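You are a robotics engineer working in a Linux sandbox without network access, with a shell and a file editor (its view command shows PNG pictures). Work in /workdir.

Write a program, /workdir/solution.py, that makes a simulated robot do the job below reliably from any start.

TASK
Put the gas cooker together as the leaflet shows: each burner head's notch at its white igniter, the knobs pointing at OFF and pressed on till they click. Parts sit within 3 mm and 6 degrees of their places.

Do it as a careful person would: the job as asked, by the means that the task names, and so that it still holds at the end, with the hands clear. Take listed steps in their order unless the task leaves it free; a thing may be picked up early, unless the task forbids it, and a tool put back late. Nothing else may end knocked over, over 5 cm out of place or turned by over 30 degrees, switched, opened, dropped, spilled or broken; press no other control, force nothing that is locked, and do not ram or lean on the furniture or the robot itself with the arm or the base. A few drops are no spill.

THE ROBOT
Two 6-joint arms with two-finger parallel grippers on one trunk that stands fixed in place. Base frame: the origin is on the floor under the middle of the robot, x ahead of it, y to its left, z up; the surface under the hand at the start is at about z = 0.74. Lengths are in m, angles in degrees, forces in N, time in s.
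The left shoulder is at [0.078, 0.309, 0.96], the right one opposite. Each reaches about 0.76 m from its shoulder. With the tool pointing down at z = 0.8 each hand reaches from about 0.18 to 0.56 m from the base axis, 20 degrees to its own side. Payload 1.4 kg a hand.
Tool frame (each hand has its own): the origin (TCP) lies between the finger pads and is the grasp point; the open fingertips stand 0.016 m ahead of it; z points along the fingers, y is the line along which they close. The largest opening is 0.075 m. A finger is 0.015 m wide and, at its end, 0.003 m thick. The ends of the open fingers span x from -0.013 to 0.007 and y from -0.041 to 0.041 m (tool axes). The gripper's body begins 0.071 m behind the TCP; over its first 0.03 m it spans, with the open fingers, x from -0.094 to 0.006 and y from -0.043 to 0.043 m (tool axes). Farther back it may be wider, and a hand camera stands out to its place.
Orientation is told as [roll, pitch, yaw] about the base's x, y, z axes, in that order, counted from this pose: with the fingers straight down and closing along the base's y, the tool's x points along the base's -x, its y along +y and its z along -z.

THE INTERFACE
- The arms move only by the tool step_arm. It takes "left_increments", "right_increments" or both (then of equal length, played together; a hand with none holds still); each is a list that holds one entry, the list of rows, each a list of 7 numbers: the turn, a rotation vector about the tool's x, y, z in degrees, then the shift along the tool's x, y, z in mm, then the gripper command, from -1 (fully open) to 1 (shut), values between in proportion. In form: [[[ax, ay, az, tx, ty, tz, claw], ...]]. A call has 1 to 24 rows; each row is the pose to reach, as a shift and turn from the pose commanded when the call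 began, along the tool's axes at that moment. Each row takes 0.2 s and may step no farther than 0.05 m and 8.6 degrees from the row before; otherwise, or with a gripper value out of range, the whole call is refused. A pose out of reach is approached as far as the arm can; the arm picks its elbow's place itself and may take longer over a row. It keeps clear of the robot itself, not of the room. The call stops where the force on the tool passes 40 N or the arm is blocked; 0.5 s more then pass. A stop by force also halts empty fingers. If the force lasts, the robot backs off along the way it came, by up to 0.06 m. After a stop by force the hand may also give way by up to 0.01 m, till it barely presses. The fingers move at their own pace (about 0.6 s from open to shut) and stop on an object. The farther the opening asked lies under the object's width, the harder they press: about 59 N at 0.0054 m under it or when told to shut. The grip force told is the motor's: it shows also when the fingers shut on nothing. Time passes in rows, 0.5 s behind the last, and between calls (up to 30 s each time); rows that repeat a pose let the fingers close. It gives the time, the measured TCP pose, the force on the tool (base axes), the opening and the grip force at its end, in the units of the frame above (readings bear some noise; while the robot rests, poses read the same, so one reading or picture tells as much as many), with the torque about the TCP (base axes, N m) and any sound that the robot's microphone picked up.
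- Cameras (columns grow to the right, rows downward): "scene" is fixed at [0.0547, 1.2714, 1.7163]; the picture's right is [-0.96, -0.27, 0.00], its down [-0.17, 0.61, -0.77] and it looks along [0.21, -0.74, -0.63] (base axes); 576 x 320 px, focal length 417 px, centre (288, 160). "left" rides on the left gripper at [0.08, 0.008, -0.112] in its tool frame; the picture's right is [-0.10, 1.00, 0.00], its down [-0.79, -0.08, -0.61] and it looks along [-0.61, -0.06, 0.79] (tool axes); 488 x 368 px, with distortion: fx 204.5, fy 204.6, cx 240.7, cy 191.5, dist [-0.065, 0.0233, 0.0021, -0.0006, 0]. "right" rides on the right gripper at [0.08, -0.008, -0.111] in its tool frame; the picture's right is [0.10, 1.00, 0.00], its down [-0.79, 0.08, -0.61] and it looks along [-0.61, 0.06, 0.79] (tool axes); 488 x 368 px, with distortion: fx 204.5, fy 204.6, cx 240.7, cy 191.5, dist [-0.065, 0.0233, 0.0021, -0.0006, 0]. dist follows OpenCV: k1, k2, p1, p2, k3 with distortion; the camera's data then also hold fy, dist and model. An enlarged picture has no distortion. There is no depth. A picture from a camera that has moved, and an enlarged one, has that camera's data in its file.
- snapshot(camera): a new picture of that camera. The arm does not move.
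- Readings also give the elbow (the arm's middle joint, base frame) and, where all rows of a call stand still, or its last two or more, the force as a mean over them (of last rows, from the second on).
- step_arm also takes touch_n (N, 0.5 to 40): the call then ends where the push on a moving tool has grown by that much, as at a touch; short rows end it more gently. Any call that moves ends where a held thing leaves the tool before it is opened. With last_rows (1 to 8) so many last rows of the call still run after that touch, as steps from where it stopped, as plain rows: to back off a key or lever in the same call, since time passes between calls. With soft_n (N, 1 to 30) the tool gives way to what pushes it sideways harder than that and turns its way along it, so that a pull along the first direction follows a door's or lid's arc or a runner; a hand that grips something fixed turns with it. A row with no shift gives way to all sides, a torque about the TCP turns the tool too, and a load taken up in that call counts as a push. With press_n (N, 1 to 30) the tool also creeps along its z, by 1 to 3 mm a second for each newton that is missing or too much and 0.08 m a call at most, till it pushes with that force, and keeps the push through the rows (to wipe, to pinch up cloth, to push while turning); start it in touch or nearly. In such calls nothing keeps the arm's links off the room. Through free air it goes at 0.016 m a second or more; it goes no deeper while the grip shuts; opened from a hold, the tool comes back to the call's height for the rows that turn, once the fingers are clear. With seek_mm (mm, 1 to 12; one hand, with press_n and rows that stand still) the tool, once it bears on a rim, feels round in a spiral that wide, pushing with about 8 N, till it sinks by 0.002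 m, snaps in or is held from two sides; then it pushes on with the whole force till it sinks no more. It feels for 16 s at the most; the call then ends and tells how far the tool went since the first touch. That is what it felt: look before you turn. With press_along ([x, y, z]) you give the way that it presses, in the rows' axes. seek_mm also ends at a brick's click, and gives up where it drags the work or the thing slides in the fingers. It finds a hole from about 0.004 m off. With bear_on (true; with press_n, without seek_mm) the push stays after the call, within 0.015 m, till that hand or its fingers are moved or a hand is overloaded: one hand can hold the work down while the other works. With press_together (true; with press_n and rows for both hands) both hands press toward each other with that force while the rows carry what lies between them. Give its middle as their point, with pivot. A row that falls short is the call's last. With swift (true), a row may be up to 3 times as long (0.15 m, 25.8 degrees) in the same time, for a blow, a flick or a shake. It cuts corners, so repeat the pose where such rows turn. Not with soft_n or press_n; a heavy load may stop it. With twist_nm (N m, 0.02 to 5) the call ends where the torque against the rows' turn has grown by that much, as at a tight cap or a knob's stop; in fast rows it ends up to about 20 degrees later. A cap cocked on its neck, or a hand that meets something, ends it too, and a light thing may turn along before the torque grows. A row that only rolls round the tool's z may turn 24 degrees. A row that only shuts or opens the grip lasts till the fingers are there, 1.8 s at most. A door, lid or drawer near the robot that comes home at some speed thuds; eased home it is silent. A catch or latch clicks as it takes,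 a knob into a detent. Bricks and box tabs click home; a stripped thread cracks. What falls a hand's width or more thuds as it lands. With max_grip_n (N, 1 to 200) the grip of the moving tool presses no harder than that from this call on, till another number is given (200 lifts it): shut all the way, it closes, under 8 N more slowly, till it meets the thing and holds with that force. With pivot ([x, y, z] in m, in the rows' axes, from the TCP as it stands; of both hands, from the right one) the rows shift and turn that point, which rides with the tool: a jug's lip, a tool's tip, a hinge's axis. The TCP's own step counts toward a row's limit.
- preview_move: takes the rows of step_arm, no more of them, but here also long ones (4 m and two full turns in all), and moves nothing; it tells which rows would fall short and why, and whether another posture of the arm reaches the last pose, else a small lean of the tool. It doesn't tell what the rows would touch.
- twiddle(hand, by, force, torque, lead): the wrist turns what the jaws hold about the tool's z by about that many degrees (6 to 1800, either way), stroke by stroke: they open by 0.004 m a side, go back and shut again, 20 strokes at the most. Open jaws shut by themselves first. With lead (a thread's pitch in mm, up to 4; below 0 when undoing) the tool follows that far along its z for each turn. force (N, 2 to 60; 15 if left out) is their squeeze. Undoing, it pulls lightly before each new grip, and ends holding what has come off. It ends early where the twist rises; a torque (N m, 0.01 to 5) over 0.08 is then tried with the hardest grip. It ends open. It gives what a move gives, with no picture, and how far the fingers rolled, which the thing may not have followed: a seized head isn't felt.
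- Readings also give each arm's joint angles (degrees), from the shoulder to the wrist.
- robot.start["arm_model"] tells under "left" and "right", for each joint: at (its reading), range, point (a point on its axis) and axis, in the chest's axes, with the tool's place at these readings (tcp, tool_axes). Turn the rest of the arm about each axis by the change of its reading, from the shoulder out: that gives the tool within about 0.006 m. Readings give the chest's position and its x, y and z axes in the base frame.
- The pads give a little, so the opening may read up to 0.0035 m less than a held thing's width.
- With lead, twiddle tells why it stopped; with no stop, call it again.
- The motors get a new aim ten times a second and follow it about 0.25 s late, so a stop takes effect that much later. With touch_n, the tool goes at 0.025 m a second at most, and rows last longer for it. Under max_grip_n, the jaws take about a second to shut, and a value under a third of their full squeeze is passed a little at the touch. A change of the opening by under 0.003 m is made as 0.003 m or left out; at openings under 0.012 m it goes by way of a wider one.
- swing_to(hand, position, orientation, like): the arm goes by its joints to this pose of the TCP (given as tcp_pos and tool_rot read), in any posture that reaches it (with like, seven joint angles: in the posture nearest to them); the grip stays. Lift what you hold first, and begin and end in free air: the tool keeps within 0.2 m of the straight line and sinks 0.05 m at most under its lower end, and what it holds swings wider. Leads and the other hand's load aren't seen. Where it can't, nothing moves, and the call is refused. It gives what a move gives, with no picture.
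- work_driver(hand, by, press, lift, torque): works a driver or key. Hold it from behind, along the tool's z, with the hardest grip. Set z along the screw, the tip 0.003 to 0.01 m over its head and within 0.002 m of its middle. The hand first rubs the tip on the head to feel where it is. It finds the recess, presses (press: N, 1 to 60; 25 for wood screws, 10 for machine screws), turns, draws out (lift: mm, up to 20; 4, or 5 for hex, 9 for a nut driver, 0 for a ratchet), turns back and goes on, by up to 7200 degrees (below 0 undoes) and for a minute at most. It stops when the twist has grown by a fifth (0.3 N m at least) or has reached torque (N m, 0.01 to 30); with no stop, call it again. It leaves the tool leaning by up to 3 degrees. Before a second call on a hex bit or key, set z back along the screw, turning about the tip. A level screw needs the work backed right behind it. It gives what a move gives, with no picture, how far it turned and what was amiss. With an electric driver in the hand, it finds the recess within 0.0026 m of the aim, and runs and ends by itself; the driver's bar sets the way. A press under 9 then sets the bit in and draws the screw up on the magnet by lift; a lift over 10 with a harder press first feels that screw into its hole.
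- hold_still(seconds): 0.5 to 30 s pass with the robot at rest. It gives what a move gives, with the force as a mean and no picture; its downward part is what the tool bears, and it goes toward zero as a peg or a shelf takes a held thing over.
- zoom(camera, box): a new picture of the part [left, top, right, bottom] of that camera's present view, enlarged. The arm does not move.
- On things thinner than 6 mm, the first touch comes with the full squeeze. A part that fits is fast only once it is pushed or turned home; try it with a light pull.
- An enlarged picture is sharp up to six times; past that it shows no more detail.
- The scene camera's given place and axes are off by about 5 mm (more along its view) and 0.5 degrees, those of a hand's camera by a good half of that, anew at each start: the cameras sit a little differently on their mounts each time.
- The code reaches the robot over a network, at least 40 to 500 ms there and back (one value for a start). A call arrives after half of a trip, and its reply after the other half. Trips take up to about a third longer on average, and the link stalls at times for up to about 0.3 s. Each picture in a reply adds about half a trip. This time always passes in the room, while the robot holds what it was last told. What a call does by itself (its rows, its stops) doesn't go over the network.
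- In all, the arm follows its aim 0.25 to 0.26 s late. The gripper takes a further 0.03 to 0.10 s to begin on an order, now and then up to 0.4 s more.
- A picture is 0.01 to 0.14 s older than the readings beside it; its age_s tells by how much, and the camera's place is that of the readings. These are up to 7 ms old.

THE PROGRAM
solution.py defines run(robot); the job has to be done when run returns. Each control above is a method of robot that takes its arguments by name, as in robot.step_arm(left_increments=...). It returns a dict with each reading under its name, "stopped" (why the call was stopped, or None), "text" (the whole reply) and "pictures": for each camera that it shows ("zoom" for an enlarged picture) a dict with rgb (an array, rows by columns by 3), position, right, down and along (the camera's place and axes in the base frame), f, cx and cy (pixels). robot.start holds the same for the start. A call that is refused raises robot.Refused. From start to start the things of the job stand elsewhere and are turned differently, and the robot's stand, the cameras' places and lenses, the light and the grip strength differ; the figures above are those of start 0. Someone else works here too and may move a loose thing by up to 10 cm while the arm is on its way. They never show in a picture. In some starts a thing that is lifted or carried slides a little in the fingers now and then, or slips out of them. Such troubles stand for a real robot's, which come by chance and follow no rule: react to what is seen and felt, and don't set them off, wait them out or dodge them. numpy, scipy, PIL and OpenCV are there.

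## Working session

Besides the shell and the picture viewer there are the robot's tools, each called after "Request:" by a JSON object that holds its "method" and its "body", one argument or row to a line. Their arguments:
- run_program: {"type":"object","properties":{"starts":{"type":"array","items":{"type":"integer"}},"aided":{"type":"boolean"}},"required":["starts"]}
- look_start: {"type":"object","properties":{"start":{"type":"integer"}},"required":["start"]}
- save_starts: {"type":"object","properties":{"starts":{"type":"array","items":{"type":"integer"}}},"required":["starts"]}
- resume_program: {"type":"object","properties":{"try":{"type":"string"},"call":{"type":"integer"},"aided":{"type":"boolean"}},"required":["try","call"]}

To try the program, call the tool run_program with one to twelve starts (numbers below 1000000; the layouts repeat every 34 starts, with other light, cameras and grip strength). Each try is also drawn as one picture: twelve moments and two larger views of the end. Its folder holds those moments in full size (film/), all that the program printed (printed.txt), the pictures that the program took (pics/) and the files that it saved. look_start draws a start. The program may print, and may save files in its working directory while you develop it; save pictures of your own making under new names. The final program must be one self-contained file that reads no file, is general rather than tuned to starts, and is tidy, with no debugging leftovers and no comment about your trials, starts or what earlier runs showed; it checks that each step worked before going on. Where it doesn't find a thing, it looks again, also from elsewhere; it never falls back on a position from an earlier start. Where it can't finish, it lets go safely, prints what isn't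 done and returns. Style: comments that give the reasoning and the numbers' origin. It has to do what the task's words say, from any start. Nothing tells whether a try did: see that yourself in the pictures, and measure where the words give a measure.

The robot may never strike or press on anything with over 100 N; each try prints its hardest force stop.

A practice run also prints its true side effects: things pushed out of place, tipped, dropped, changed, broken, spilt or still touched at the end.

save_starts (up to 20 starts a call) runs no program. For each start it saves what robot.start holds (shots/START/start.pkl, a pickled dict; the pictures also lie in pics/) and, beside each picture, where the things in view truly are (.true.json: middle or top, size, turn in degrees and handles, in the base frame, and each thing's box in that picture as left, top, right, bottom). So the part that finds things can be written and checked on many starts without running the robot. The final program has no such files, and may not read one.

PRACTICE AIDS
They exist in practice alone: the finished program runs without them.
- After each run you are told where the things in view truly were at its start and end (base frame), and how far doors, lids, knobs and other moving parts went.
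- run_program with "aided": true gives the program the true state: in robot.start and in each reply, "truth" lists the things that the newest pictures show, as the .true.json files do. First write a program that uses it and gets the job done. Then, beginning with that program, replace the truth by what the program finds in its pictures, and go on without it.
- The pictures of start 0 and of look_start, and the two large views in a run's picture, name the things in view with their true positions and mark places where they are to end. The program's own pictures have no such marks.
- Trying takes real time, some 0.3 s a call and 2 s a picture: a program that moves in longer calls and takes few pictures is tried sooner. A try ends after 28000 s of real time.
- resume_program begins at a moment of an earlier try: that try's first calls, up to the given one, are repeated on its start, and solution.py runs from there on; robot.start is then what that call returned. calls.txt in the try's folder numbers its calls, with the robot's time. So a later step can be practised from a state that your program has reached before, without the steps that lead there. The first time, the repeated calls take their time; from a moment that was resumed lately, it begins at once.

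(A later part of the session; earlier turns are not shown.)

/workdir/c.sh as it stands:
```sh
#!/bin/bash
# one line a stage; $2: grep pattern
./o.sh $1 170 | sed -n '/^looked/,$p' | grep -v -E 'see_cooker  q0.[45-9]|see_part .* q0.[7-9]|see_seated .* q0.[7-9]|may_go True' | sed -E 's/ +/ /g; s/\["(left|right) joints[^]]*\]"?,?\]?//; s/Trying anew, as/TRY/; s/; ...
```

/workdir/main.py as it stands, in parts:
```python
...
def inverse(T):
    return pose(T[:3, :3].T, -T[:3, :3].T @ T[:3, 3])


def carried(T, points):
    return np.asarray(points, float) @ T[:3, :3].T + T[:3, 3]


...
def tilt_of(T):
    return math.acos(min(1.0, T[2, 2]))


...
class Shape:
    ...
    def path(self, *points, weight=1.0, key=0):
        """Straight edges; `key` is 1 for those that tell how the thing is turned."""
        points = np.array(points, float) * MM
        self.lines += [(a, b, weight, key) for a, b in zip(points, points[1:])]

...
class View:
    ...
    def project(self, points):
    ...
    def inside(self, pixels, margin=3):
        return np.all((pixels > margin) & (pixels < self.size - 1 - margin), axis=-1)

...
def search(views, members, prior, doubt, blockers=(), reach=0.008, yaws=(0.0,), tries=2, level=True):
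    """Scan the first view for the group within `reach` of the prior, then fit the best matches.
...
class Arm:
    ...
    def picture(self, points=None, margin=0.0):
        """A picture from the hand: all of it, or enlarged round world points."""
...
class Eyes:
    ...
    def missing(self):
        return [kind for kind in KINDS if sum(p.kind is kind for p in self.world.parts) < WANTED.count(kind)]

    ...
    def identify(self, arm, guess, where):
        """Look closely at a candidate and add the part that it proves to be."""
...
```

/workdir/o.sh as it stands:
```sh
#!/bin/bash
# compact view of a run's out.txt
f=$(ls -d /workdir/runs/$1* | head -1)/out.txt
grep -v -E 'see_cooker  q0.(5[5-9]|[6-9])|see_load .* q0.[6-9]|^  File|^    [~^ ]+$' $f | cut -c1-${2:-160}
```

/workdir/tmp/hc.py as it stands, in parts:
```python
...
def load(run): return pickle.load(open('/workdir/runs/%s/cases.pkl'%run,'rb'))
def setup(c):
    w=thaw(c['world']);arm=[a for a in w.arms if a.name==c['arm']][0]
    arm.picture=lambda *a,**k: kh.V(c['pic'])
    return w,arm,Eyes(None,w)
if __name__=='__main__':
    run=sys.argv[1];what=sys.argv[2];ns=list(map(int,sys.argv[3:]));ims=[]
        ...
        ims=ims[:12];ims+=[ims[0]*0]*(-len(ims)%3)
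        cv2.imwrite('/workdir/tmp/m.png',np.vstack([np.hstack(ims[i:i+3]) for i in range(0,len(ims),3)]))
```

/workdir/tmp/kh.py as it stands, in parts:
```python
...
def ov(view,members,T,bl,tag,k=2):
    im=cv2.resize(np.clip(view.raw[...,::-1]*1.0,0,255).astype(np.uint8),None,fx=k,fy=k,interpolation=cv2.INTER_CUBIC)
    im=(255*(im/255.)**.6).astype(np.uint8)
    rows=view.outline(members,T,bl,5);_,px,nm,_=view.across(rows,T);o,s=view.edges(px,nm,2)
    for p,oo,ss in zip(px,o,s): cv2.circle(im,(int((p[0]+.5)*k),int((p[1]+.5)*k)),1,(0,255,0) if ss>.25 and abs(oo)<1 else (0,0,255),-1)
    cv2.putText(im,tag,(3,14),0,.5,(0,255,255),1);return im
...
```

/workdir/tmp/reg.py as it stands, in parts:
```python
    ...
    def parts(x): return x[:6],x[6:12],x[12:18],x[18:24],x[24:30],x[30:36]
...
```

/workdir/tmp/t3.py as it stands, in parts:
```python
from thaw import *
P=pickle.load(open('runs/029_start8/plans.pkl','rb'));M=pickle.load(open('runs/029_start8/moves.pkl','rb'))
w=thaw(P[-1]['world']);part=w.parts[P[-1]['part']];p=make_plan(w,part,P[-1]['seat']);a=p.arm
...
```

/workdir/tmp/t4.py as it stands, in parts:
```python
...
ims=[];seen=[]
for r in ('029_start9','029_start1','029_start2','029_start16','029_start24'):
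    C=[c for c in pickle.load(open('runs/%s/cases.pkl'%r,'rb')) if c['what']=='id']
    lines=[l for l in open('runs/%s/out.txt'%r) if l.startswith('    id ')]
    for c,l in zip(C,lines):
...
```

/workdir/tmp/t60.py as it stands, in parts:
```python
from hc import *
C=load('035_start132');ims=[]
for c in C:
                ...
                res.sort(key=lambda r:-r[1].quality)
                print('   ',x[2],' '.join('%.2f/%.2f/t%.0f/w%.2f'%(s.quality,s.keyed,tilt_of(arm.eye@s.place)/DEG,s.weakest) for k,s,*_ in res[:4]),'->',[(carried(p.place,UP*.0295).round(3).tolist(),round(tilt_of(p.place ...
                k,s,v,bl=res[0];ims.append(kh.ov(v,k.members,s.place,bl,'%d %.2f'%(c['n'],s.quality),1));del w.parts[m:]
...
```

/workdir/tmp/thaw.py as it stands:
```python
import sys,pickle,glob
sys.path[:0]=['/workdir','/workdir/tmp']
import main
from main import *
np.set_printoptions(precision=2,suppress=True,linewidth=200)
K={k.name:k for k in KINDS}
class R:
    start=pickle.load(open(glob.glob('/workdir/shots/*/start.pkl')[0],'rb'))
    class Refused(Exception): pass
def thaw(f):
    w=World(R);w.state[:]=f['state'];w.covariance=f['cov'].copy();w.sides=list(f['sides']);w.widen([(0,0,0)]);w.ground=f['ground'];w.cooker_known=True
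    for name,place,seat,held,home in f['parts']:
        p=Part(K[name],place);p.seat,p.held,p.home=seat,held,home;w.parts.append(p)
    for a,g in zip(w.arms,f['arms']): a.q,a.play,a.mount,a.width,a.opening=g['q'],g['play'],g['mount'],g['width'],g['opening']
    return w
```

```bash
cd /workdir; for s in 0 1; do echo "=== $s"; grep -v "^     [0-9]\|lag \[" runs/036_start$s/out.txt | cut -c1-230 | head -48; done
```

```text
=== 0
cwd /workdir/runs/036_start0 start 0
SURVEY 11 small cap -5,2; flame ring -5,3; knob -6,3 -0; large head -5,4 0; knob -8,4 1; small head -10,2 -0; large cap -10,2; tray -5,2; pan support -7,4 0; tray -11,4; pan support -9,6 0
looked t=70
FLIP pan support 108 right cost 2.1 [ 0.4  -0.1   0.83]
   at [-0.9 0.4 -0.5|-0.1 0.1 -0.2]
   held [-1.0 -0.4 -1.4|-0.2 0.1 -0.1] width 3.6
   release pan support [0.397, -0.102, 0.835] tilt 109 lean 66
  tile right [ 0.4  -0.13  0.74] pan_support:0.28@0.35,0.06,0.74 pan_support:0.24@0.37,-0.03,0.74 pan_support:0.22@0.59,-0.15,0.74 pan_support:0.21@0.44,-0.10,0.74 7 cpu 23 TRUE ['pan support [0.496, 0.476, 0.77] t0', 'pan support
    id pan support [0.35 0.06 0.74] 95 pan_support:0.21/0.16/t78 94 pan_support:0.20/0.06/t99 99 pan_support:0.16/0.14/t90 -> None
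    id pan support [ 0.37 -0.03  0.74] 115 pan_support:0.41/0.21/t33 122 pan_support:0.32/0.15/t43 121 pan_support:0.32/0.21/t41 -> None
    id pan support [ 0.59 -0.15  0.74] 144 pan_support:0.22/0.22/t84 145 pan_support:0.19/0.12/t96 140 pan_support:0.16/0.30/t91 -> None
    id pan support [ 0.44 -0.1   0.74] 163 pan_support:0.17/0.17/t112 167 pan_support:0.14/0.08/t124 169 pan_support:0.14/0.13/t112 -> None
    id pan support [ 0.35 -0.02  0.83] 184 pan_support:0.37/0.14/t79 190 pan_support:0.23/0.32/t11 185 pan_support:0.21/0.20/t89 -> None
    id pan support [ 0.47 -0.21  0.74] 209 pan_support:0.20/0.07/t124 207 pan_support:0.15/0.03/t135 208 pan_support:0.14/0.02/t133 -> None
    id pan support [ 0.35 -0.02  0.81] 230 pan_support:0.31/0.10/t79 233 pan_support:0.23/0.26/t88 234 pan_support:0.19/0.17/t13 -> None
  tile right [ 0.48 -0.25  0.74] pan_support:0.22@0.48,-0.31,0.74 pan_support:0.19@0.66,-0.34,0.74 pan_support:0.18@0.48,-0.22,0.74 pan_support:0.15@0.48,-0.14,0.74 7 cpu 19 TRUE ['pan support [0.496, 0.476, 0.77] t0', 'pan suppor
    id pan support [ 0.48 -0.31  0.74] 264 pan_support:0.17/0.02/t123 265 pan_support:0.16/0.02/t125 273 pan_support:0.16/0.26/t85 -> None
    id pan support [ 0.66 -0.34  0.74] 293 pan_support:0.11/0.11/t90 286 pan_support:0.10/0.23/t0 294 pan_support:0.09/0.09/t94 -> None
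    id pan support [ 0.48 -0.22  0.74] 311 pan_support:0.16/0.05/t124 310 pan_support:0.12/0.04/t125 315 pan_support:0.10/0.04/t113 -> None
    id pan support [ 0.48 -0.14  0.74] 333 pan_support:0.26/0.05/t126 336 pan_support:0.25/0.05/t126 337 pan_support:0.14/0.05/t122 -> None
    id pan support [ 0.48 -0.39  0.74] 356 pan_support:0.16/0.03/t124 357 pan_support:0.13/0.02/t126 359 pan_support:0.13/0.06/t113 -> None
    id pan support [ 0.56 -0.24  0.74] 379 pan_support:0.26/0.02/t56 382 pan_support:0.19/0.20/t89 380 pan_support:0.17/0.06/t56 -> None
    id pan support [ 0.56 -0.36  0.74] 402 pan_support:0.39/0.03/t57 403 pan_support:0.22/0.30/t85 409 pan_support:0.18/0.09/t47 -> None
  tile right [ 0.28 -0.25  0.74] pan_support:0.18@0.15,-0.14,0.74 pan_support:0.17@0.30,-0.06,0.74 pan_support:0.17@0.19,-0.21,0.74 pan_support:0.16@0.44,-0.36,0.74 6 cpu 20 TRUE ['pan support [0.496, 0.476, 0.77] t0', 'pan suppor
    id pan support [ 0.15 -0.14  0.74] 436 pan_support:0.34/0.01/t91 439 pan_support:0.21/0.09/t101 437 pan_support:0.20/0.08/t89 -> None
    id pan support [ 0.3  -0.06  0.74] 464 pan_support:0.21/0.11/t78 463 pan_support:0.20/0.14/t76 466 pan_support:0.18/0.13/t56 -> None
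    id pan support [ 0.19 -0.21  0.74] 483 pan_support:0.45/0.01/t98 484 pan_support:0.23/0.03/t102 481 pan_support:0.15/0.33/t0 -> None
    id pan support [ 0.44 -0.36  0.74] 509 pan_support:0.14/0.02/t135 510 pan_support:0.11/0.11/t90 508 pan_support:0.08/0.08/t85 -> None
    id pan support [ 0.25 -0.29  0.74] 528 pan_support:0.10/0.01/t112 532 pan_support:0.09/0.03/t67 530 pan_support:0.09/0.02/t111 -> None
    id pan support [ 0.36 -0.15  0.74] 551 pan_support:0.28/0.03/t57 554 pan_support:0.14/0.04/t67 555 pan_support:0.12/0.05/t57 -> None
  tile left [0.48 0.03 0.8 ] pan_support:0.31@0.53,0.10,0.81 pan_support:0.31@0.51,0.05,0.83 pan_support:0.30@0.53,-0.01,0.81 pan_support:0.29@0.59,-0.07,0.74 21 cpu 36 TRUE ['pan support [0.496, 0.476, 0.77] t0', 'pan support [0.
    id pan support [0.53 0.1  0.81] 591 pan_support:0.35/0.35/t91 586 pan_support:0.26/0.04/t136 585 pan_support:0.21/0.01/t137 -> None
    id pan support [0.51 0.05 0.83] 611 pan_support:0.29/0.24/t101 609 pan_support:0.21/0.04/t135 610 pan_support:0.18/0.07/t146 -> None
    id pan support [ 0.53 -0.01  0.81] 635 pan_support:0.26/0.22/t81 631 pan_support:0.20/0.05/t137 632 pan_support:0.19/0.08/t135 -> None
    id pan support [ 0.59 -0.07  0.74] 660 pan_support:0.31/0.30/t82 656 pan_support:0.29/0.07/t145 655 pan_support:0.21/0.07/t135 -> None
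    id pan support [ 0.5  -0.18  0.74] 679 pan_support:0.19/0.08/t124 677 pan_support:0.16/0.04/t123 684 pan_support:0.16/0.07/t67 -> None
    id pan support [ 0.52 -0.03  0.83] 702 pan_support:0.28/0.06/t145 706 pan_support:0.22/0.18/t44 701 pan_support:0.21/0.04/t134 -> None
    id pan support [0.64 0.09 0.74] 722 pan_support:0.45/0.43/t1 721 tray:0.42/0.00/t0 726 pan_support:0.41/0.26/t41 -> None
    id pan support [0.65 0.17 0.74] 744 tray:0.48/0.00/t0 751 pan_support:0.39/0.24/t90 745 pan_support:0.39/0.33/t0 -> None
    id pan support [0.5  0.13 0.83] 770 pan_support:0.25/0.03/t136 769 pan_support:0.19/0.04/t138 771 pan_support:0.17/0.04/t135 -> None
    id pan support [ 0.46 -0.05  0.81] 795 pan_support:0.22/0.05/t57 793 pan_support:0.16/0.10/t123 798 pan_support:0.15/0.07/t135 -> None
  tile left [0.28 0.03 0.74] pan_support:0.46@0.33,0.12,0.74 pan_support:0.26@0.31,0.03,0.74 pan_support:0.25@0.20,-0.11,0.74 pan_support:0.24@0.24,-0.04,0.74 14 cpu 28 TRUE ['pan support [0.496, 0.476, 0.77] t0', 'pan support [0.
    id pan support [0.33 0.12 0.74] 827 pan_support:0.30/0.05/t122 830 pan_support:0.22/0.04/t113 832 pan_support:0.18/0.07/t114 -> None
    id pan support [0.31 0.03 0.74] 849 pan_support:0.23/0.12/t124 854 pan_support:0.19/0.13/t69 855 pan_support:0.16/0.13/t66 -> None
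    id pan support [ 0.2  -0.11  0.74] 873 pan_support:0.44/0.16/t90 872 pan_support:0.38/0.05/t90 871 pan_support:0.23/0.40/t0 -> None
    id pan support [ 0.24 -0.04  0.74] 895 pan_support:0.27/0.06/t90 897 pan_support:0.14/0.07/t78 903 pan_support:0.14/0.07/t88 -> None
    id pan support [0.2  0.03 0.74] 918 pan_support:0.37/0.08/t90 919 pan_support:0.21/0.08/t91 917 pan_support:0.20/0.39/t0 -> None
    id pan support [ 0.35 -0.04  0.74] 948 pan_support:0.29/0.19/t36 946 pan_support:0.23/0.15/t66 950 pan_support:0.22/0.19/t76 -> None
=== 1
cwd /workdir/runs/036_start1 start 1
SURVEY 11 flame ring -12,0; large head -11,3 1; small cap -14,3; small head -17,3 1; knob -15,3 1; knob -15,3 0; tray -11,-1; tray -15,5; pan support -11,2 1; large cap -9,2; pan support -12,4 1
looked t=90
FLIP pan support 124 left cost 4.7 [0.6  0.56 0.84]
   at [-0.5 1.2 -1.0|-0.5 -0.1 -0.2]
   held [-1.1 -0.2 -2.3|-0.1 0.2 -0.2] width 3.7
   release pan support [0.601, 0.559, 0.839] tilt 124 lean 69
  tile left [0.58 0.57 0.74] pan_support:0.30@0.68,0.44,0.74 pan_support:0.24@0.58,0.45,0.74 pan_support:0.21@0.49,0.52,0.74 pan_support:0.20@0.54,0.38,0.83 12 cpu 20 TRUE ['pan support [0.478, 0.555, 0.812] t93', 'pan support [0.
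    id pan support [0.58 0.45 0.74] 128 pan_support:0.28/0.25/t88 130 pan_support:0.24/0.05/t133 135 pan_support:0.21/0.12/t92 -> None
    id pan support [0.49 0.52 0.74] 156 pan_support:0.17/0.12/t115 153 pan_support:0.16/0.10/t113 152 pan_support:0.15/0.08/t78 -> None
    id pan support [0.54 0.38 0.83] 177 pan_support:0.28/0.18/t52 178 pan_support:0.27/0.21/t137 176 pan_support:0.21/0.12/t55 -> None
    id pan support [0.53 0.62 0.74] 202 pan_support:0.19/0.12/t134 201 pan_support:0.13/0.05/t57 204 pan_support:0.12/0.03/t66 -> None
    id pan support [0.55 0.38 0.81] 225 pan_support:0.28/0.19/t53 222 pan_support:0.28/0.14/t45 224 pan_support:0.25/0.18/t55 -> None
    id pan support [0.62 0.76 0.74] 250 pan_support:0.16/0.02/t139 246 pan_support:0.11/0.13/t112 249 pan_support:0.10/0.10/t115 -> None
    id pan support [0.61 0.58 0.74] 266 pan_support:0.29/0.01/t137 267 pan_support:0.24/0.01/t138 268 pan_support:0.12/0.02/t145 -> None
    id pan support [0.54 0.77 0.74] 298 pan_support:0.30/0.03/t138 289 pan_support:0.29/0.03/t42 294 pan_support:0.14/0.06/t58 -> None
    id pan support [0.71 0.62 0.74] 312 pan_support:0.32/0.04/t43 315 pan_support:0.14/0.04/t35 316 pan_support:0.13/0.08/t46 -> None
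  tile left [0.48 0.59 0.74] pan_support:0.29@0.51,0.55,0.74 pan_support:0.27@0.63,0.50,0.74 pan_support:0.22@0.48,0.69,0.74 pan_support:0.20@0.53,0.63,0.74 10 cpu 19 TRUE ['pan support [0.478, 0.555, 0.812] t93', 'pan support [0.
    id pan support [0.51 0.55 0.74] 350 pan_support:0.42/0.09/t87 348 pan_support:0.27/0.13/t138 353 pan_support:0.26/0.10/t83 -> None
    id pan support [0.63 0.5  0.74] 369 pan_support:0.30/0.10/t93 371 pan_support:0.18/0.06/t102 375 pan_support:0.16/0.11/t98 -> None
    id pan support [0.48 0.69 0.74] 393 pan_support:0.17/0.01/t136 401 pan_support:0.16/0.06/t47 396 pan_support:0.15/0.02/t54 -> None
    id pan support [0.53 0.63 0.74] 419 pan_support:0.25/0.04/t55 418 pan_support:0.17/0.08/t133 417 pan_support:0.16/0.12/t76 -> None
    id pan support [0.43 0.56 0.74] 444 pan_support:0.22/0.24/t83 445 pan_support:0.21/0.30/t80 446 pan_support:0.18/0.18/t89 -> None
    id pan support [0.54 0.47 0.74] 464 pan_support:0.30/0.07/t55 461 pan_support:0.22/0.09/t134 463 pan_support:0.17/0.09/t93 -> None
    id pan support [0.41 0.75 0.74] 484 pan_support:0.30/0.05/t136 485 pan_support:0.19/0.07/t78 493 pan_support:0.10/0.05/t144 -> None
    id pan support [0.5  0.8  0.74] 515 pan_support:0.29/0.01/t44 507 pan_support:0.12/0.12/t109 509 pan_support:0.10/0.10/t101 -> None
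    id pan support [0.6  0.76 0.74] 532 pan_support:0.27/0.04/t44 531 pan_support:0.23/0.04/t136 539 pan_support:0.15/0.04/t11 -> None
    id pan support [0.55 0.4  0.74] 553 pan_support:0.40/0.10/t134 554 pan_support:0.18/0.03/t135 555 pan_support:0.18/0.04/t124 -> None
  tile left [0.68 0.59 0.74] pan_support:0.32@0.76,0.65,0.74 pan_support:0.32@0.82,0.59,0.74 pan_support:0.31@0.77,0.47,0.74 pan_support:0.27@0.68,0.79,0.74 11 cpu 19 TRUE ['pan support [0.478, 0.555, 0.812] t93', 'pan support [0.
    id pan support [0.76 0.65 0.74] 587 pan_support:0.28/0.03/t148 589 pan_support:0.14/0.03/t146 590 pan_support:0.14/0.08/t90 -> None
    id pan support [0.82 0.59 0.74] 610 pan_support:0.23/0.00/t32 614 pan_support:0.22/0.09/t146 608 tray:0.12/0.00/t0 -> None
    id pan support [0.68 0.79 0.74] 639 pan_support:0.30/0.04/t41 633 pan_support:0.29/0.02/t150 635 pan_support:0.14/0.04/t158 -> None
    id pan support [0.7  0.58 0.74] 656 pan_support:0.33/0.06/t45 662 pan_support:0.15/0.14/t136 664 pan_support:0.14/0.15/t136 -> None
    id pan support [0.82 0.71 0.74] 679 pan_support:0.24/0.01/t32 680 pan_support:0.15/0.06/t91 686 pan_support:0.12/0.12/t100 -> None
    id pan support [0.68 0.66 0.74] 702 pan_support:0.32/0.04/t45 708 pan_support:0.13/0.05/t48 711 pan_support:0.10/0.06/t133 -> None
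    id pan support [0.76 0.78 0.74] 729 pan_support:0.17/0.04/t149 730 pan_support:0.14/0.03/t148 723 tray:0.13/0.00/t0 -> None
    id pan support [0.58 0.58 0.74] 750 pan_support:0.10/0.01/t76 755 pan_support:0.08/0.08/t125 748 pan_support:0.07/0.01/t70 -> None
  tile left [0.48 0.31 0.8 ] pan_support:0.31@0.50,0.32,0.81 pan_support:0.30@0.57,0.28,0.74 pan_support:0.26@0.52,0.27,0.83 pan_support:0.25@0.58,0.19,0.74 13 cpu 36 TRUE ['pan support [0.478, 0.555, 0.812] t93', 'pan support [0.
    id pan support [0.5  0.32 0.81] 783 pan_support:0.31/0.01/t133 788 pan_support:0.24/0.06/t135 784 pan_support:0.21/0.06/t124 -> None
    id pan support [0.57 0.28 0.74] 805 pan_support:0.40/0.00/t134 804 pan_support:0.23/0.16/t0 803 tray:0.22/0.00/t0 -> None
    id pan support [0.52 0.27 0.83] 834 pan_support:0.30/0.23/t55 828 pan_support:0.24/0.02/t133 832 pan_support:0.23/0.08/t113 -> None
    id pan support [0.58 0.19 0.74] 851 pan_support:0.27/0.01/t135 858 pan_support:0.27/0.30/t81 856 pan_support:0.26/0.70/t76 -> None
    id pan support [0.54 0.35 0.83] 874 pan_support:0.27/0.16/t47 880 pan_support:0.27/0.27/t124 875 pan_support:0.25/0.14/t46 -> None
    id pan support [0.53 0.46 0.74] 897 pan_support:0.31/0.02/t59 899 pan_support:0.17/0.04/t66 901 pan_support:0.12/0.10/t134 -> None
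    id pan support [0.53 0.12 0.83] 924 pan_support:0.16/0.12/t45 928 pan_support:0.15/0.05/t57 921 pan_support:0.14/0.04/t122 -> None
    id pan support [0.52 0.18 0.81] 943 pan_support:0.16/0.01/t135 946 pan_support:0.13/0.01/t124 945 pan_support:0.11/0.03/t133 -> None
  tile left [0.68 0.31 0.74] pan_support:0.43@0.75,0.35,0.74 pan_support:0.36@0.76,0.23,0.74 pan_support:0.34@0.59,0.24,0.74 pan_support:0.33@0.52,0.29,0.83 21 cpu 25 TRUE ['pan support [0.478, 0.555, 0.812] t93', 'pan support [0.
    id pan support [0.59 0.24 0.74] 980 pan_support:0.38/0.62/t80 978 pan_support:0.31/0.31/t100 977 pan_support:0.24/0.03/t125 -> None
```

```bash
cd /workdir; for s in 0 1 2 3; do echo "=== $s"; grep -v "^     [0-9]\|lag \[\|> None\|^cwd\|^SURVEY" runs/036_start$s/out.txt | awk '/^  tile/{n++; last=$0; next} {if(n){sub(/.*TRUE/,"TRUE",last); print "   (" n " tiles) " last; n=0}; print}' | sed 's/id \(pan support\|tray\) .* -> /id -> /' | cut -c1-190 | head -62; done; ./c.sh 036_start130 "large head\|INSP" 200 | head -12
```

```text
=== 0
looked t=70
FLIP pan support 108 right cost 2.1 [ 0.4  -0.1   0.83]
   at [-0.9 0.4 -0.5|-0.1 0.1 -0.2]
   held [-1.0 -0.4 -1.4|-0.2 0.1 -0.1] width 3.6
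   release pan support [0.397, -0.102, 0.835] tilt 109 lean 66
   (18 tiles) TRUE ['pan support [0.496, 0.476, 0.77] t0', 'pan support [0.363, -0.008, 0.807] t36']
    id -> pan support [0.358, -0.006, 0.807] tilt 36
pan support right cost 0.0 lean 36 span 3 swing 0 from [0.373, 0.002, 0.783] tilt 36 ASIDE t=1498
   at [1.2 -1.1 -0.8|-0.1 0.2 -0.3]
   held [-0.4 1.2 -0.0|-0.6 0.1 -0.3] width 3.4
   release pan support [0.401, -0.131, 0.741] tilt 0 lean 1
RIGHT t=1573 ['pan support [0.496, 0.476, 0.77] t0', 'pan support [0.411, -0.13, 0.791] t1']
FLIP pan support 124 left cost 4.9 [0.46 0.45 0.84]
   at [0.3 -0.2 0.1|-0.1 0.1 0.1]
   held [-0.1 -0.8 1.5|0.3 0.1 -0.1] width 3.7
   release pan support [0.461, 0.459, 0.841] tilt 124 lean 69
   (2 tiles) TRUE ['pan support [0.325, 0.568, 0.773] t177', 'pan support [0.409, -0.133, 0.77] t0']
    id -> pan support [0.313, 0.57, 0.771] tilt 173
pan support left cost 9.2 lean 55 span 4 swing 0 from [0.316, 0.572, 0.8] tilt 173 ASIDE t=1694
Trying anew, as something keeps the hand from the pan support
pan support left cost 9.3 lean 56 span 4 swing 0 from [0.313, 0.572, 0.805] tilt 176 ASIDE t=1761
   NOT THERE
pan support left cost 9.4 lean 56 span 4 swing 0 from [0.313, 0.594, 0.806] tilt 177 ASIDE t=1763
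Trying anew, as something keeps the hand from the pan support
pan support left cost 9.8 lean 52 span 4 swing 0 from [0.314, 0.593, 0.805] tilt 177 ASIDE t=1777
   at [0.4 1.1 -0.1|-0.3 0.2 -0.3]
   held [1.2 -2.1 -1.1|0.2 -0.3 0.1] width 3.2
   release pan support [0.445, 0.462, 0.812] tilt 71 lean 53
   (1 tiles) TRUE []
    id -> pan support [0.435, 0.507, 0.768] tilt 179
pan support left cost 9.6 lean 55 span 4 swing 0 from [0.435, 0.507, 0.797] tilt 179 ASIDE t=1819
   at [-0.0 1.6 0.4|-0.3 -0.1 0.3]
   held [9.4 0.8 -2.7|0.5 -0.9 -0.3] width 3.6
   release pan support [0.449, 0.466, 0.813] tilt 65 lean 61
   (1 tiles) TRUE ['pan support [0.435, 0.473, 0.77] t0', 'pan support [0.409, -0.133, 0.77] t0']
    id -> pan support [0.424, 0.477, 0.77] tilt 0
RIGHT t=1895 ['pan support [0.435, 0.473, 0.77] t0', 'pan support [0.409, -0.133, 0.77] t0']
real 3179s
=== 1
looked t=90
FLIP pan support 124 left cost 4.7 [0.6  0.56 0.84]
   at [-0.5 1.2 -1.0|-0.5 -0.1 -0.2]
   held [-1.1 -0.2 -2.3|-0.1 0.2 -0.2] width 3.7
   release pan support [0.601, 0.559, 0.839] tilt 124 lean 69
   (20 tiles) TRUE ['pan support [0.478, 0.555, 0.812] t93', 'pan support [0.549, -0.156, 0.77] t0']
    id -> pan support [0.461, 0.563, 0.811] tilt 93
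pan support left cost 1.5 lean 69 span 3 swing 0 from [0.49, 0.554, 0.812] tilt 93 ASIDE t=1604
   at [-0.1 0.9 -0.6|0.2 0.1 0.1]
   held [0.8 0.9 -2.1|0.2 -0.3 -0.0] width 3.7
   release pan support [0.621, 0.611, 0.742] tilt 0 lean 35
RIGHT t=1724 ['pan support [0.628, 0.608, 0.791] t1', 'pan support [0.549, -0.156, 0.77] t0']
FLIP pan support 108 right cost 3.4 [ 0.5  -0.17  0.83]
   at [-0.7 -1.8 -0.5|0.4 -0.0 -0.0]
   held [-1.0 -0.0 -0.9|0.1 0.4 0.1] width 3.4
   release pan support [0.502, -0.168, 0.833] tilt 108 lean 60
   (1 tiles) TRUE ['pan support [0.633, 0.609, 0.77] t0', 'pan support [0.607, -0.238, 0.77] t0']
    id -> pan support [0.596, -0.235, 0.77] tilt 0
RIGHT t=1759 ['pan support [0.633, 0.609, 0.77] t0', 'pan support [0.607, -0.238, 0.77] t0']
real 3001s
=== 2
looked t=77
FLIP tray 108 right cost 0.6 [ 0.51 -0.15  0.81]
   at [-1.4 -0.6 -0.0|0.3 0.1 -0.1]
   held [-0.6 0.4 -1.1|-1.2 0.8 -0.0] width 4.3
   release tray [0.506, -0.147, 0.808] tilt 108 lean 66
   (1 tiles) TRUE []
    id -> tray [0.424, -0.182, 0.744] tilt 179
tray right cost 10.1 lean 48 span 32 swing 0 from [0.424, -0.182, 0.751] tilt 179 ASIDE t=108
   at [-0.6 0.5 -0.4|-0.2 0.1 0.2]
   release tray [0.452, -0.177, 0.774] tilt 174 lean 54
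Trying anew, as the fingers missed the tray
   (1 tiles) TRUE ['tray [0.386, 0.592, 0.747] t0', 'tray [0.441, -0.177, 0.747] t180']
    id -> tray [0.446, -0.181, 0.745] tilt 179
tray right cost 9.8 lean 49 span 32 swing 0 from [0.445, -0.181, 0.752] tilt 179 ASIDE t=156
   at [-1.7 -0.9 0.6|0.4 0.1 -0.0]
   release tray [0.47, -0.167, 0.776] tilt 174 lean 54
Trying anew, as the fingers missed the tray
   (14 tiles) TRUE ['tray [0.386, 0.592, 0.747] t0', 'tray [0.462, -0.167, 0.747] t180']
    id -> tray [0.47, -0.17, 0.746] tilt 179
tray right cost 9.7 lean 48 span 32 swing 0 from [0.47, -0.17, 0.753] tilt 179 ASIDE t=928
   at [-1.3 1.4 -0.2|-0.1 0.0 -0.0]
    !! 972.4 stopped in row 2 (right hand): the held thing left the tool; the commanded pose is now the measured one ["right joints allow a turn about the tool's z of: [100.0, -130.0]", 'sto
Trying anew, as a move ended early: stopped in row 2 (right hand): the held thing left the tool; the commanded pose is now the measured one
   release tray [0.457, -0.151, 0.812] tilt 71 lean 61
   (1 tiles) TRUE []
    id -> tray [0.489, -0.142, 0.749] tilt 180
tray right cost 9.7 lean 48 span 32 swing 0 from [0.489, -0.143, 0.756] tilt 180 ASIDE t=993
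   at [0.9 -0.2 -0.7|0.1 0.1 -0.0]
   held [0.0 1.2 -0.1|-0.1 0.1 -0.1] width 4.0
   release tray [0.454, -0.172, 0.807] tilt 71 lean 61
   (14 tiles) TRUE []
    id -> tray [0.462, -0.179, 0.745] tilt 179
tray right cost 9.9 lean 48 span 32 swing 0 from [0.462, -0.179, 0.752] tilt 179 ASIDE t=1783
   at [-0.5 -1.9 -0.4|0.1 0.2 0.2]
   release tray [0.492, -0.163, 0.782] tilt 172 lean 55
Trying anew, as the fingers missed the tray
   (14 tiles) TRUE ['tray [0.386, 0.592, 0.747] t0', 'tray [0.479, -0.156, 0.747] t180']
    id -> tray [0.486, -0.159, 0.744] tilt 179
tray right cost 9.9 lean 48 span 32 swing 0 from [0.486, -0.159, 0.751] tilt 179 ASIDE t=2501
   at [-1.4 1.1 0.3|-0.1 -0.1 -0.1]
   release tray [0.504, -0.153, 0.765] tilt 177 lean 50
Trying anew, as the fingers missed the tray
   (1 tiles) TRUE ['tray [0.386, 0.592, 0.747] t0', 'tray [0.524, -0.121, 0.747] t180']
    id -> tray [0.53, -0.122, 0.745] tilt 179
tray right cost 9.9 lean 49 span 32 swing 0 from [0.53, -0.122, 0.752] tilt 179 ASIDE t=2554
   at [-1.0 0.8 -1.4|-0.3 0.0 -0.2]
   held [-0.4 -0.8 1.7|-0.0 -0.0 0.3] width 32.2
   release tray [0.454, -0.151, 0.806] tilt 72 lean 60
FLIP tray 108 left cost 0.6 [ 0.44 -0.07  0.81]
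   at [0.1 -0.6 -0.3|0.0 -0.4 0.2]
   held [-1.7 1.2 -1.9|-0.5 1.1 0.4] width 4.3
   release tray [0.45, -0.073, 0.809] tilt 109 lean 66
   (1 tiles) TRUE []
    id -> tray [0.411, -0.014, 0.779] tilt 151
    id -> tray [0.464, -0.194, 0.748] tilt 180
tray left cost 9.8 lean 40 span 32 swing 0 from [0.409, -0.017, 0.785] tilt 151 ASIDE t=2650
   NOT THERE
   (1 tiles) TRUE []
    id -> tray [0.411, -0.013, 0.78] tilt 151
tray right cost 9.8 lean 48 span 32 swing 0 from [0.464, -0.193, 0.755] tilt 180 ASIDE t=2703
   at [-1.0 -0.0 0.2|0.1 -0.4 0.3]
   held [-10.3 3.5 -3.7|-1.6 1.2 -0.3] width 32.5
=== 3
looked t=69
FLIP tray 108 left cost 0.7 [0.43 0.49 0.81]
   at [-1.1 0.2 -1.3|0.2 0.0 0.1]
   held [-1.9 0.2 -2.9|-0.9 -0.3 0.1] width 4.2
   release tray [0.428, 0.492, 0.809] tilt 109 lean 66
flip trouble out of reach
tray left cost 0.6 lean 67 span 4 swing 0 from [0.428, 0.492, 0.809] tilt 109 ASIDE t=92
   NOT THERE
   (1 tiles) TRUE ['tray [0.408, 0.478, 0.747] t0', 'tray [0.395, -0.37, 0.747] t0']
    id -> tray [0.398, 0.478, 0.747] tilt 0
RIGHT t=99 ['tray [0.408, 0.478, 0.747] t0', 'tray [0.395, -0.37, 0.747] t0']
FLIP pan support 124 right cost 4.3 [ 0.57 -0.35  0.84]
   at [-0.4 -0.5 0.3|0.0 -0.0 0.2]
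   held [-0.4 1.0 1.4|-0.3 0.2 -0.1] width 3.8
   release pan support [0.569, -0.354, 0.839] tilt 124 lean 70
   (1 tiles) TRUE ['pan support [0.623, 0.478, 0.77] t0', 'pan support [0.486, -0.319, 0.778] t6']
    id -> pan support [0.476, -0.32, 0.778] tilt 6
RIGHT t=162 ['pan support [0.623, 0.478, 0.77] t0', 'pan support [0.486, -0.319, 0.778] t6']
real 270s
```

```bash
cd /workdir; export PYTHONPATH=$PYTHONPATH:tmp; cat > tmp/wide.py <<'E'
"""labelled hunt cases for wide parts"""
from hc import *
import os,re
def hunts(run):
    """cases with the true middle of what was finally found"""
    C=load(run);txt=[l for l in open('runs/%s/out.txt'%run) if l.startswith(('  tile','    id '))];assert len(txt)==len(C),(len(txt),len(C))
    out=[];cur=[]
    for c,l in zip(C,txt):
        cur.append(c);m=re.search(r'-> (pan support|tray) (\[.*\]) tilt (\d+)',l)
        if m: out+= [(run,x,K[m[1]],np.array(eval(m[2])),int(m[3])) for x in cur];cur=[]
    if run=='035_start132': out+=[(run,x,SUPPORT,np.array([.405,-.195,.803]),111) for x in cur]
    return out
if os.path.exists('tmp/wide.pkl'): W=[(r,c,K[k],m,t) for r,c,k,m,t in pickle.load(open('tmp/wide.pkl','rb'))]
else:
    W=[]
    for run in ('036_start0','036_start1','036_start2','036_start3','035_start132','032_start61','023_start7','023_start30','029_start23','029_start24','029_start8','032_start55','033_start73','035_start125'):
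        try: H=hunts(run)
        except Exception as e: print(run,repr(e));continue
        for r,c,k,mid,t in H:
            w,arm,e=setup(c);v=arm.picture()
            if c['what']=='cand':
                if k in e.missing() and v.inside(v.project(carried(inverse(arm.eye),[mid])),30)[0] and np.linalg.norm((mid-c['args'][0])[:2])<.22: W.append((r,c,k,mid,t))
            elif K[c['args'][0]] is k and np.linalg.norm((c['args'][1]-mid)[:2])<.045: W.append((r,c,k,mid,t))
    pickle.dump([(r,c,k.name,m,t) for r,c,k,m,t in W],open('tmp/wide.pkl','wb'))
def ident(c,k,where):
    w,arm,e=setup(c);res=[];_l=main.locate;eye=arm.eye.copy()
    def loc(view,kind,*a,**kw):
        s=_l(view,kind,*a,**kw);res.append((kind,s,view,a[2]));return s
    main.locate=loc;m=len(w.parts)
    try: e.identify(arm,k,where)
    finally: main.locate=_l
    res.sort(key=lambda r:-r[1].length*(r[1].quality-.2))
    return res,eye,(w.parts[-1] if len(w.parts)>m else None)
if __name__=='__main__':
    ims=[];ok=n=0
    for r,c,k,mid,t in W:
        if c['what']!='id': continue
        t0=time.time();res,eye,p=ident(c,k,c['args'][1]);kk,s,v,bl=res[0];n+=1
        good=p is not None and abs(tilt_of(p.place)/DEG-t)<8;ok+=good
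        if not good or '-v' in sys.argv: print(r,c['n'],k.name,'t',t,'off',((c['args'][1]-mid)[:2]/MM).round(),'%.2f'%c['args'][1][2],'%.2f/%.2f/t%.0f/w%.2f'%(s.quality,s.keyed,tilt_of(eye@s.place)/DEG,s.weakest),'OK' if good else 'WRONG' if p else '-','%.0fs'%(time.time()-t0),flush=True)
        if not good: ims.append(cv2.resize(kh.ov(v,kk.members,s.place,bl,'%s %d %.2f t%d'%(r[4:],c['n'],s.quality,t),1),None,fx=.8,fy=.8,interpolation=cv2.INTER_AREA))
    print(ok,'of',n,'cands',sum(c['what']=='cand' for _,c,*_ in W))
    if ims:
        ims=ims[:16];ims+=[ims[0]*0]*(-len(ims)%4)
        cv2.imwrite('/workdir/tmp/m.png',np.vstack([np.hstack(ims[i:i+4]) for i in range(0,len(ims),4)]))
E
timeout 560 python tmp/wide.py
```

```text
036_start0 102 pan support t 36 off [ 10. -26.] 0.74 0.41/0.21/t33/w0.31 - 5s
036_start0 171 pan support t 36 off [-11. -15.] 0.83 0.37/0.14/t79/w0.17 - 5s
036_start0 217 pan support t 36 off [ -7. -12.] 0.81 0.31/0.10/t79/w0.12 - 5s
036_start0 928 pan support t 36 off [ -7. -35.] 0.74 0.29/0.19/t36/w0.21 - 5s
036_start0 2959 pan support t 36 off [-0. 13.] 0.81 0.16/0.13/t66/w0.13 - 5s
036_start0 3303 pan support t 36 off [-12.  -4.] 0.74 0.64/0.60/t36/w0.57 - 5s
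036_start0 3464 pan support t 36 off [ 39. -17.] 0.83 0.16/0.20/t97/w0.07 - 5s
036_start0 3895 pan support t 173 off [4. 5.] 0.74 0.49/0.44/t177/w0.44 - 5s
036_start1 425 pan support t 93 off [-33.   1.] 0.74 0.22/0.24/t83/w0.14 - 5s
036_start1 1159 pan support t 93 off [38. -7.] 0.74 0.45/0.07/t87/w0.23 - 5s
036_start1 3029 pan support t 93 off [25. 23.] 0.74 0.23/0.12/t92/w0.16 - 5s
035_start132 1245 pan support t 111 off [17. -6.] 0.74 0.38/0.31/t109/w0.34 - 6s
035_start132 1890 pan support t 111 off [35.  3.] 0.74 0.30/0.28/t114/w0.23 - 6s
34 of 47 cands 53
```

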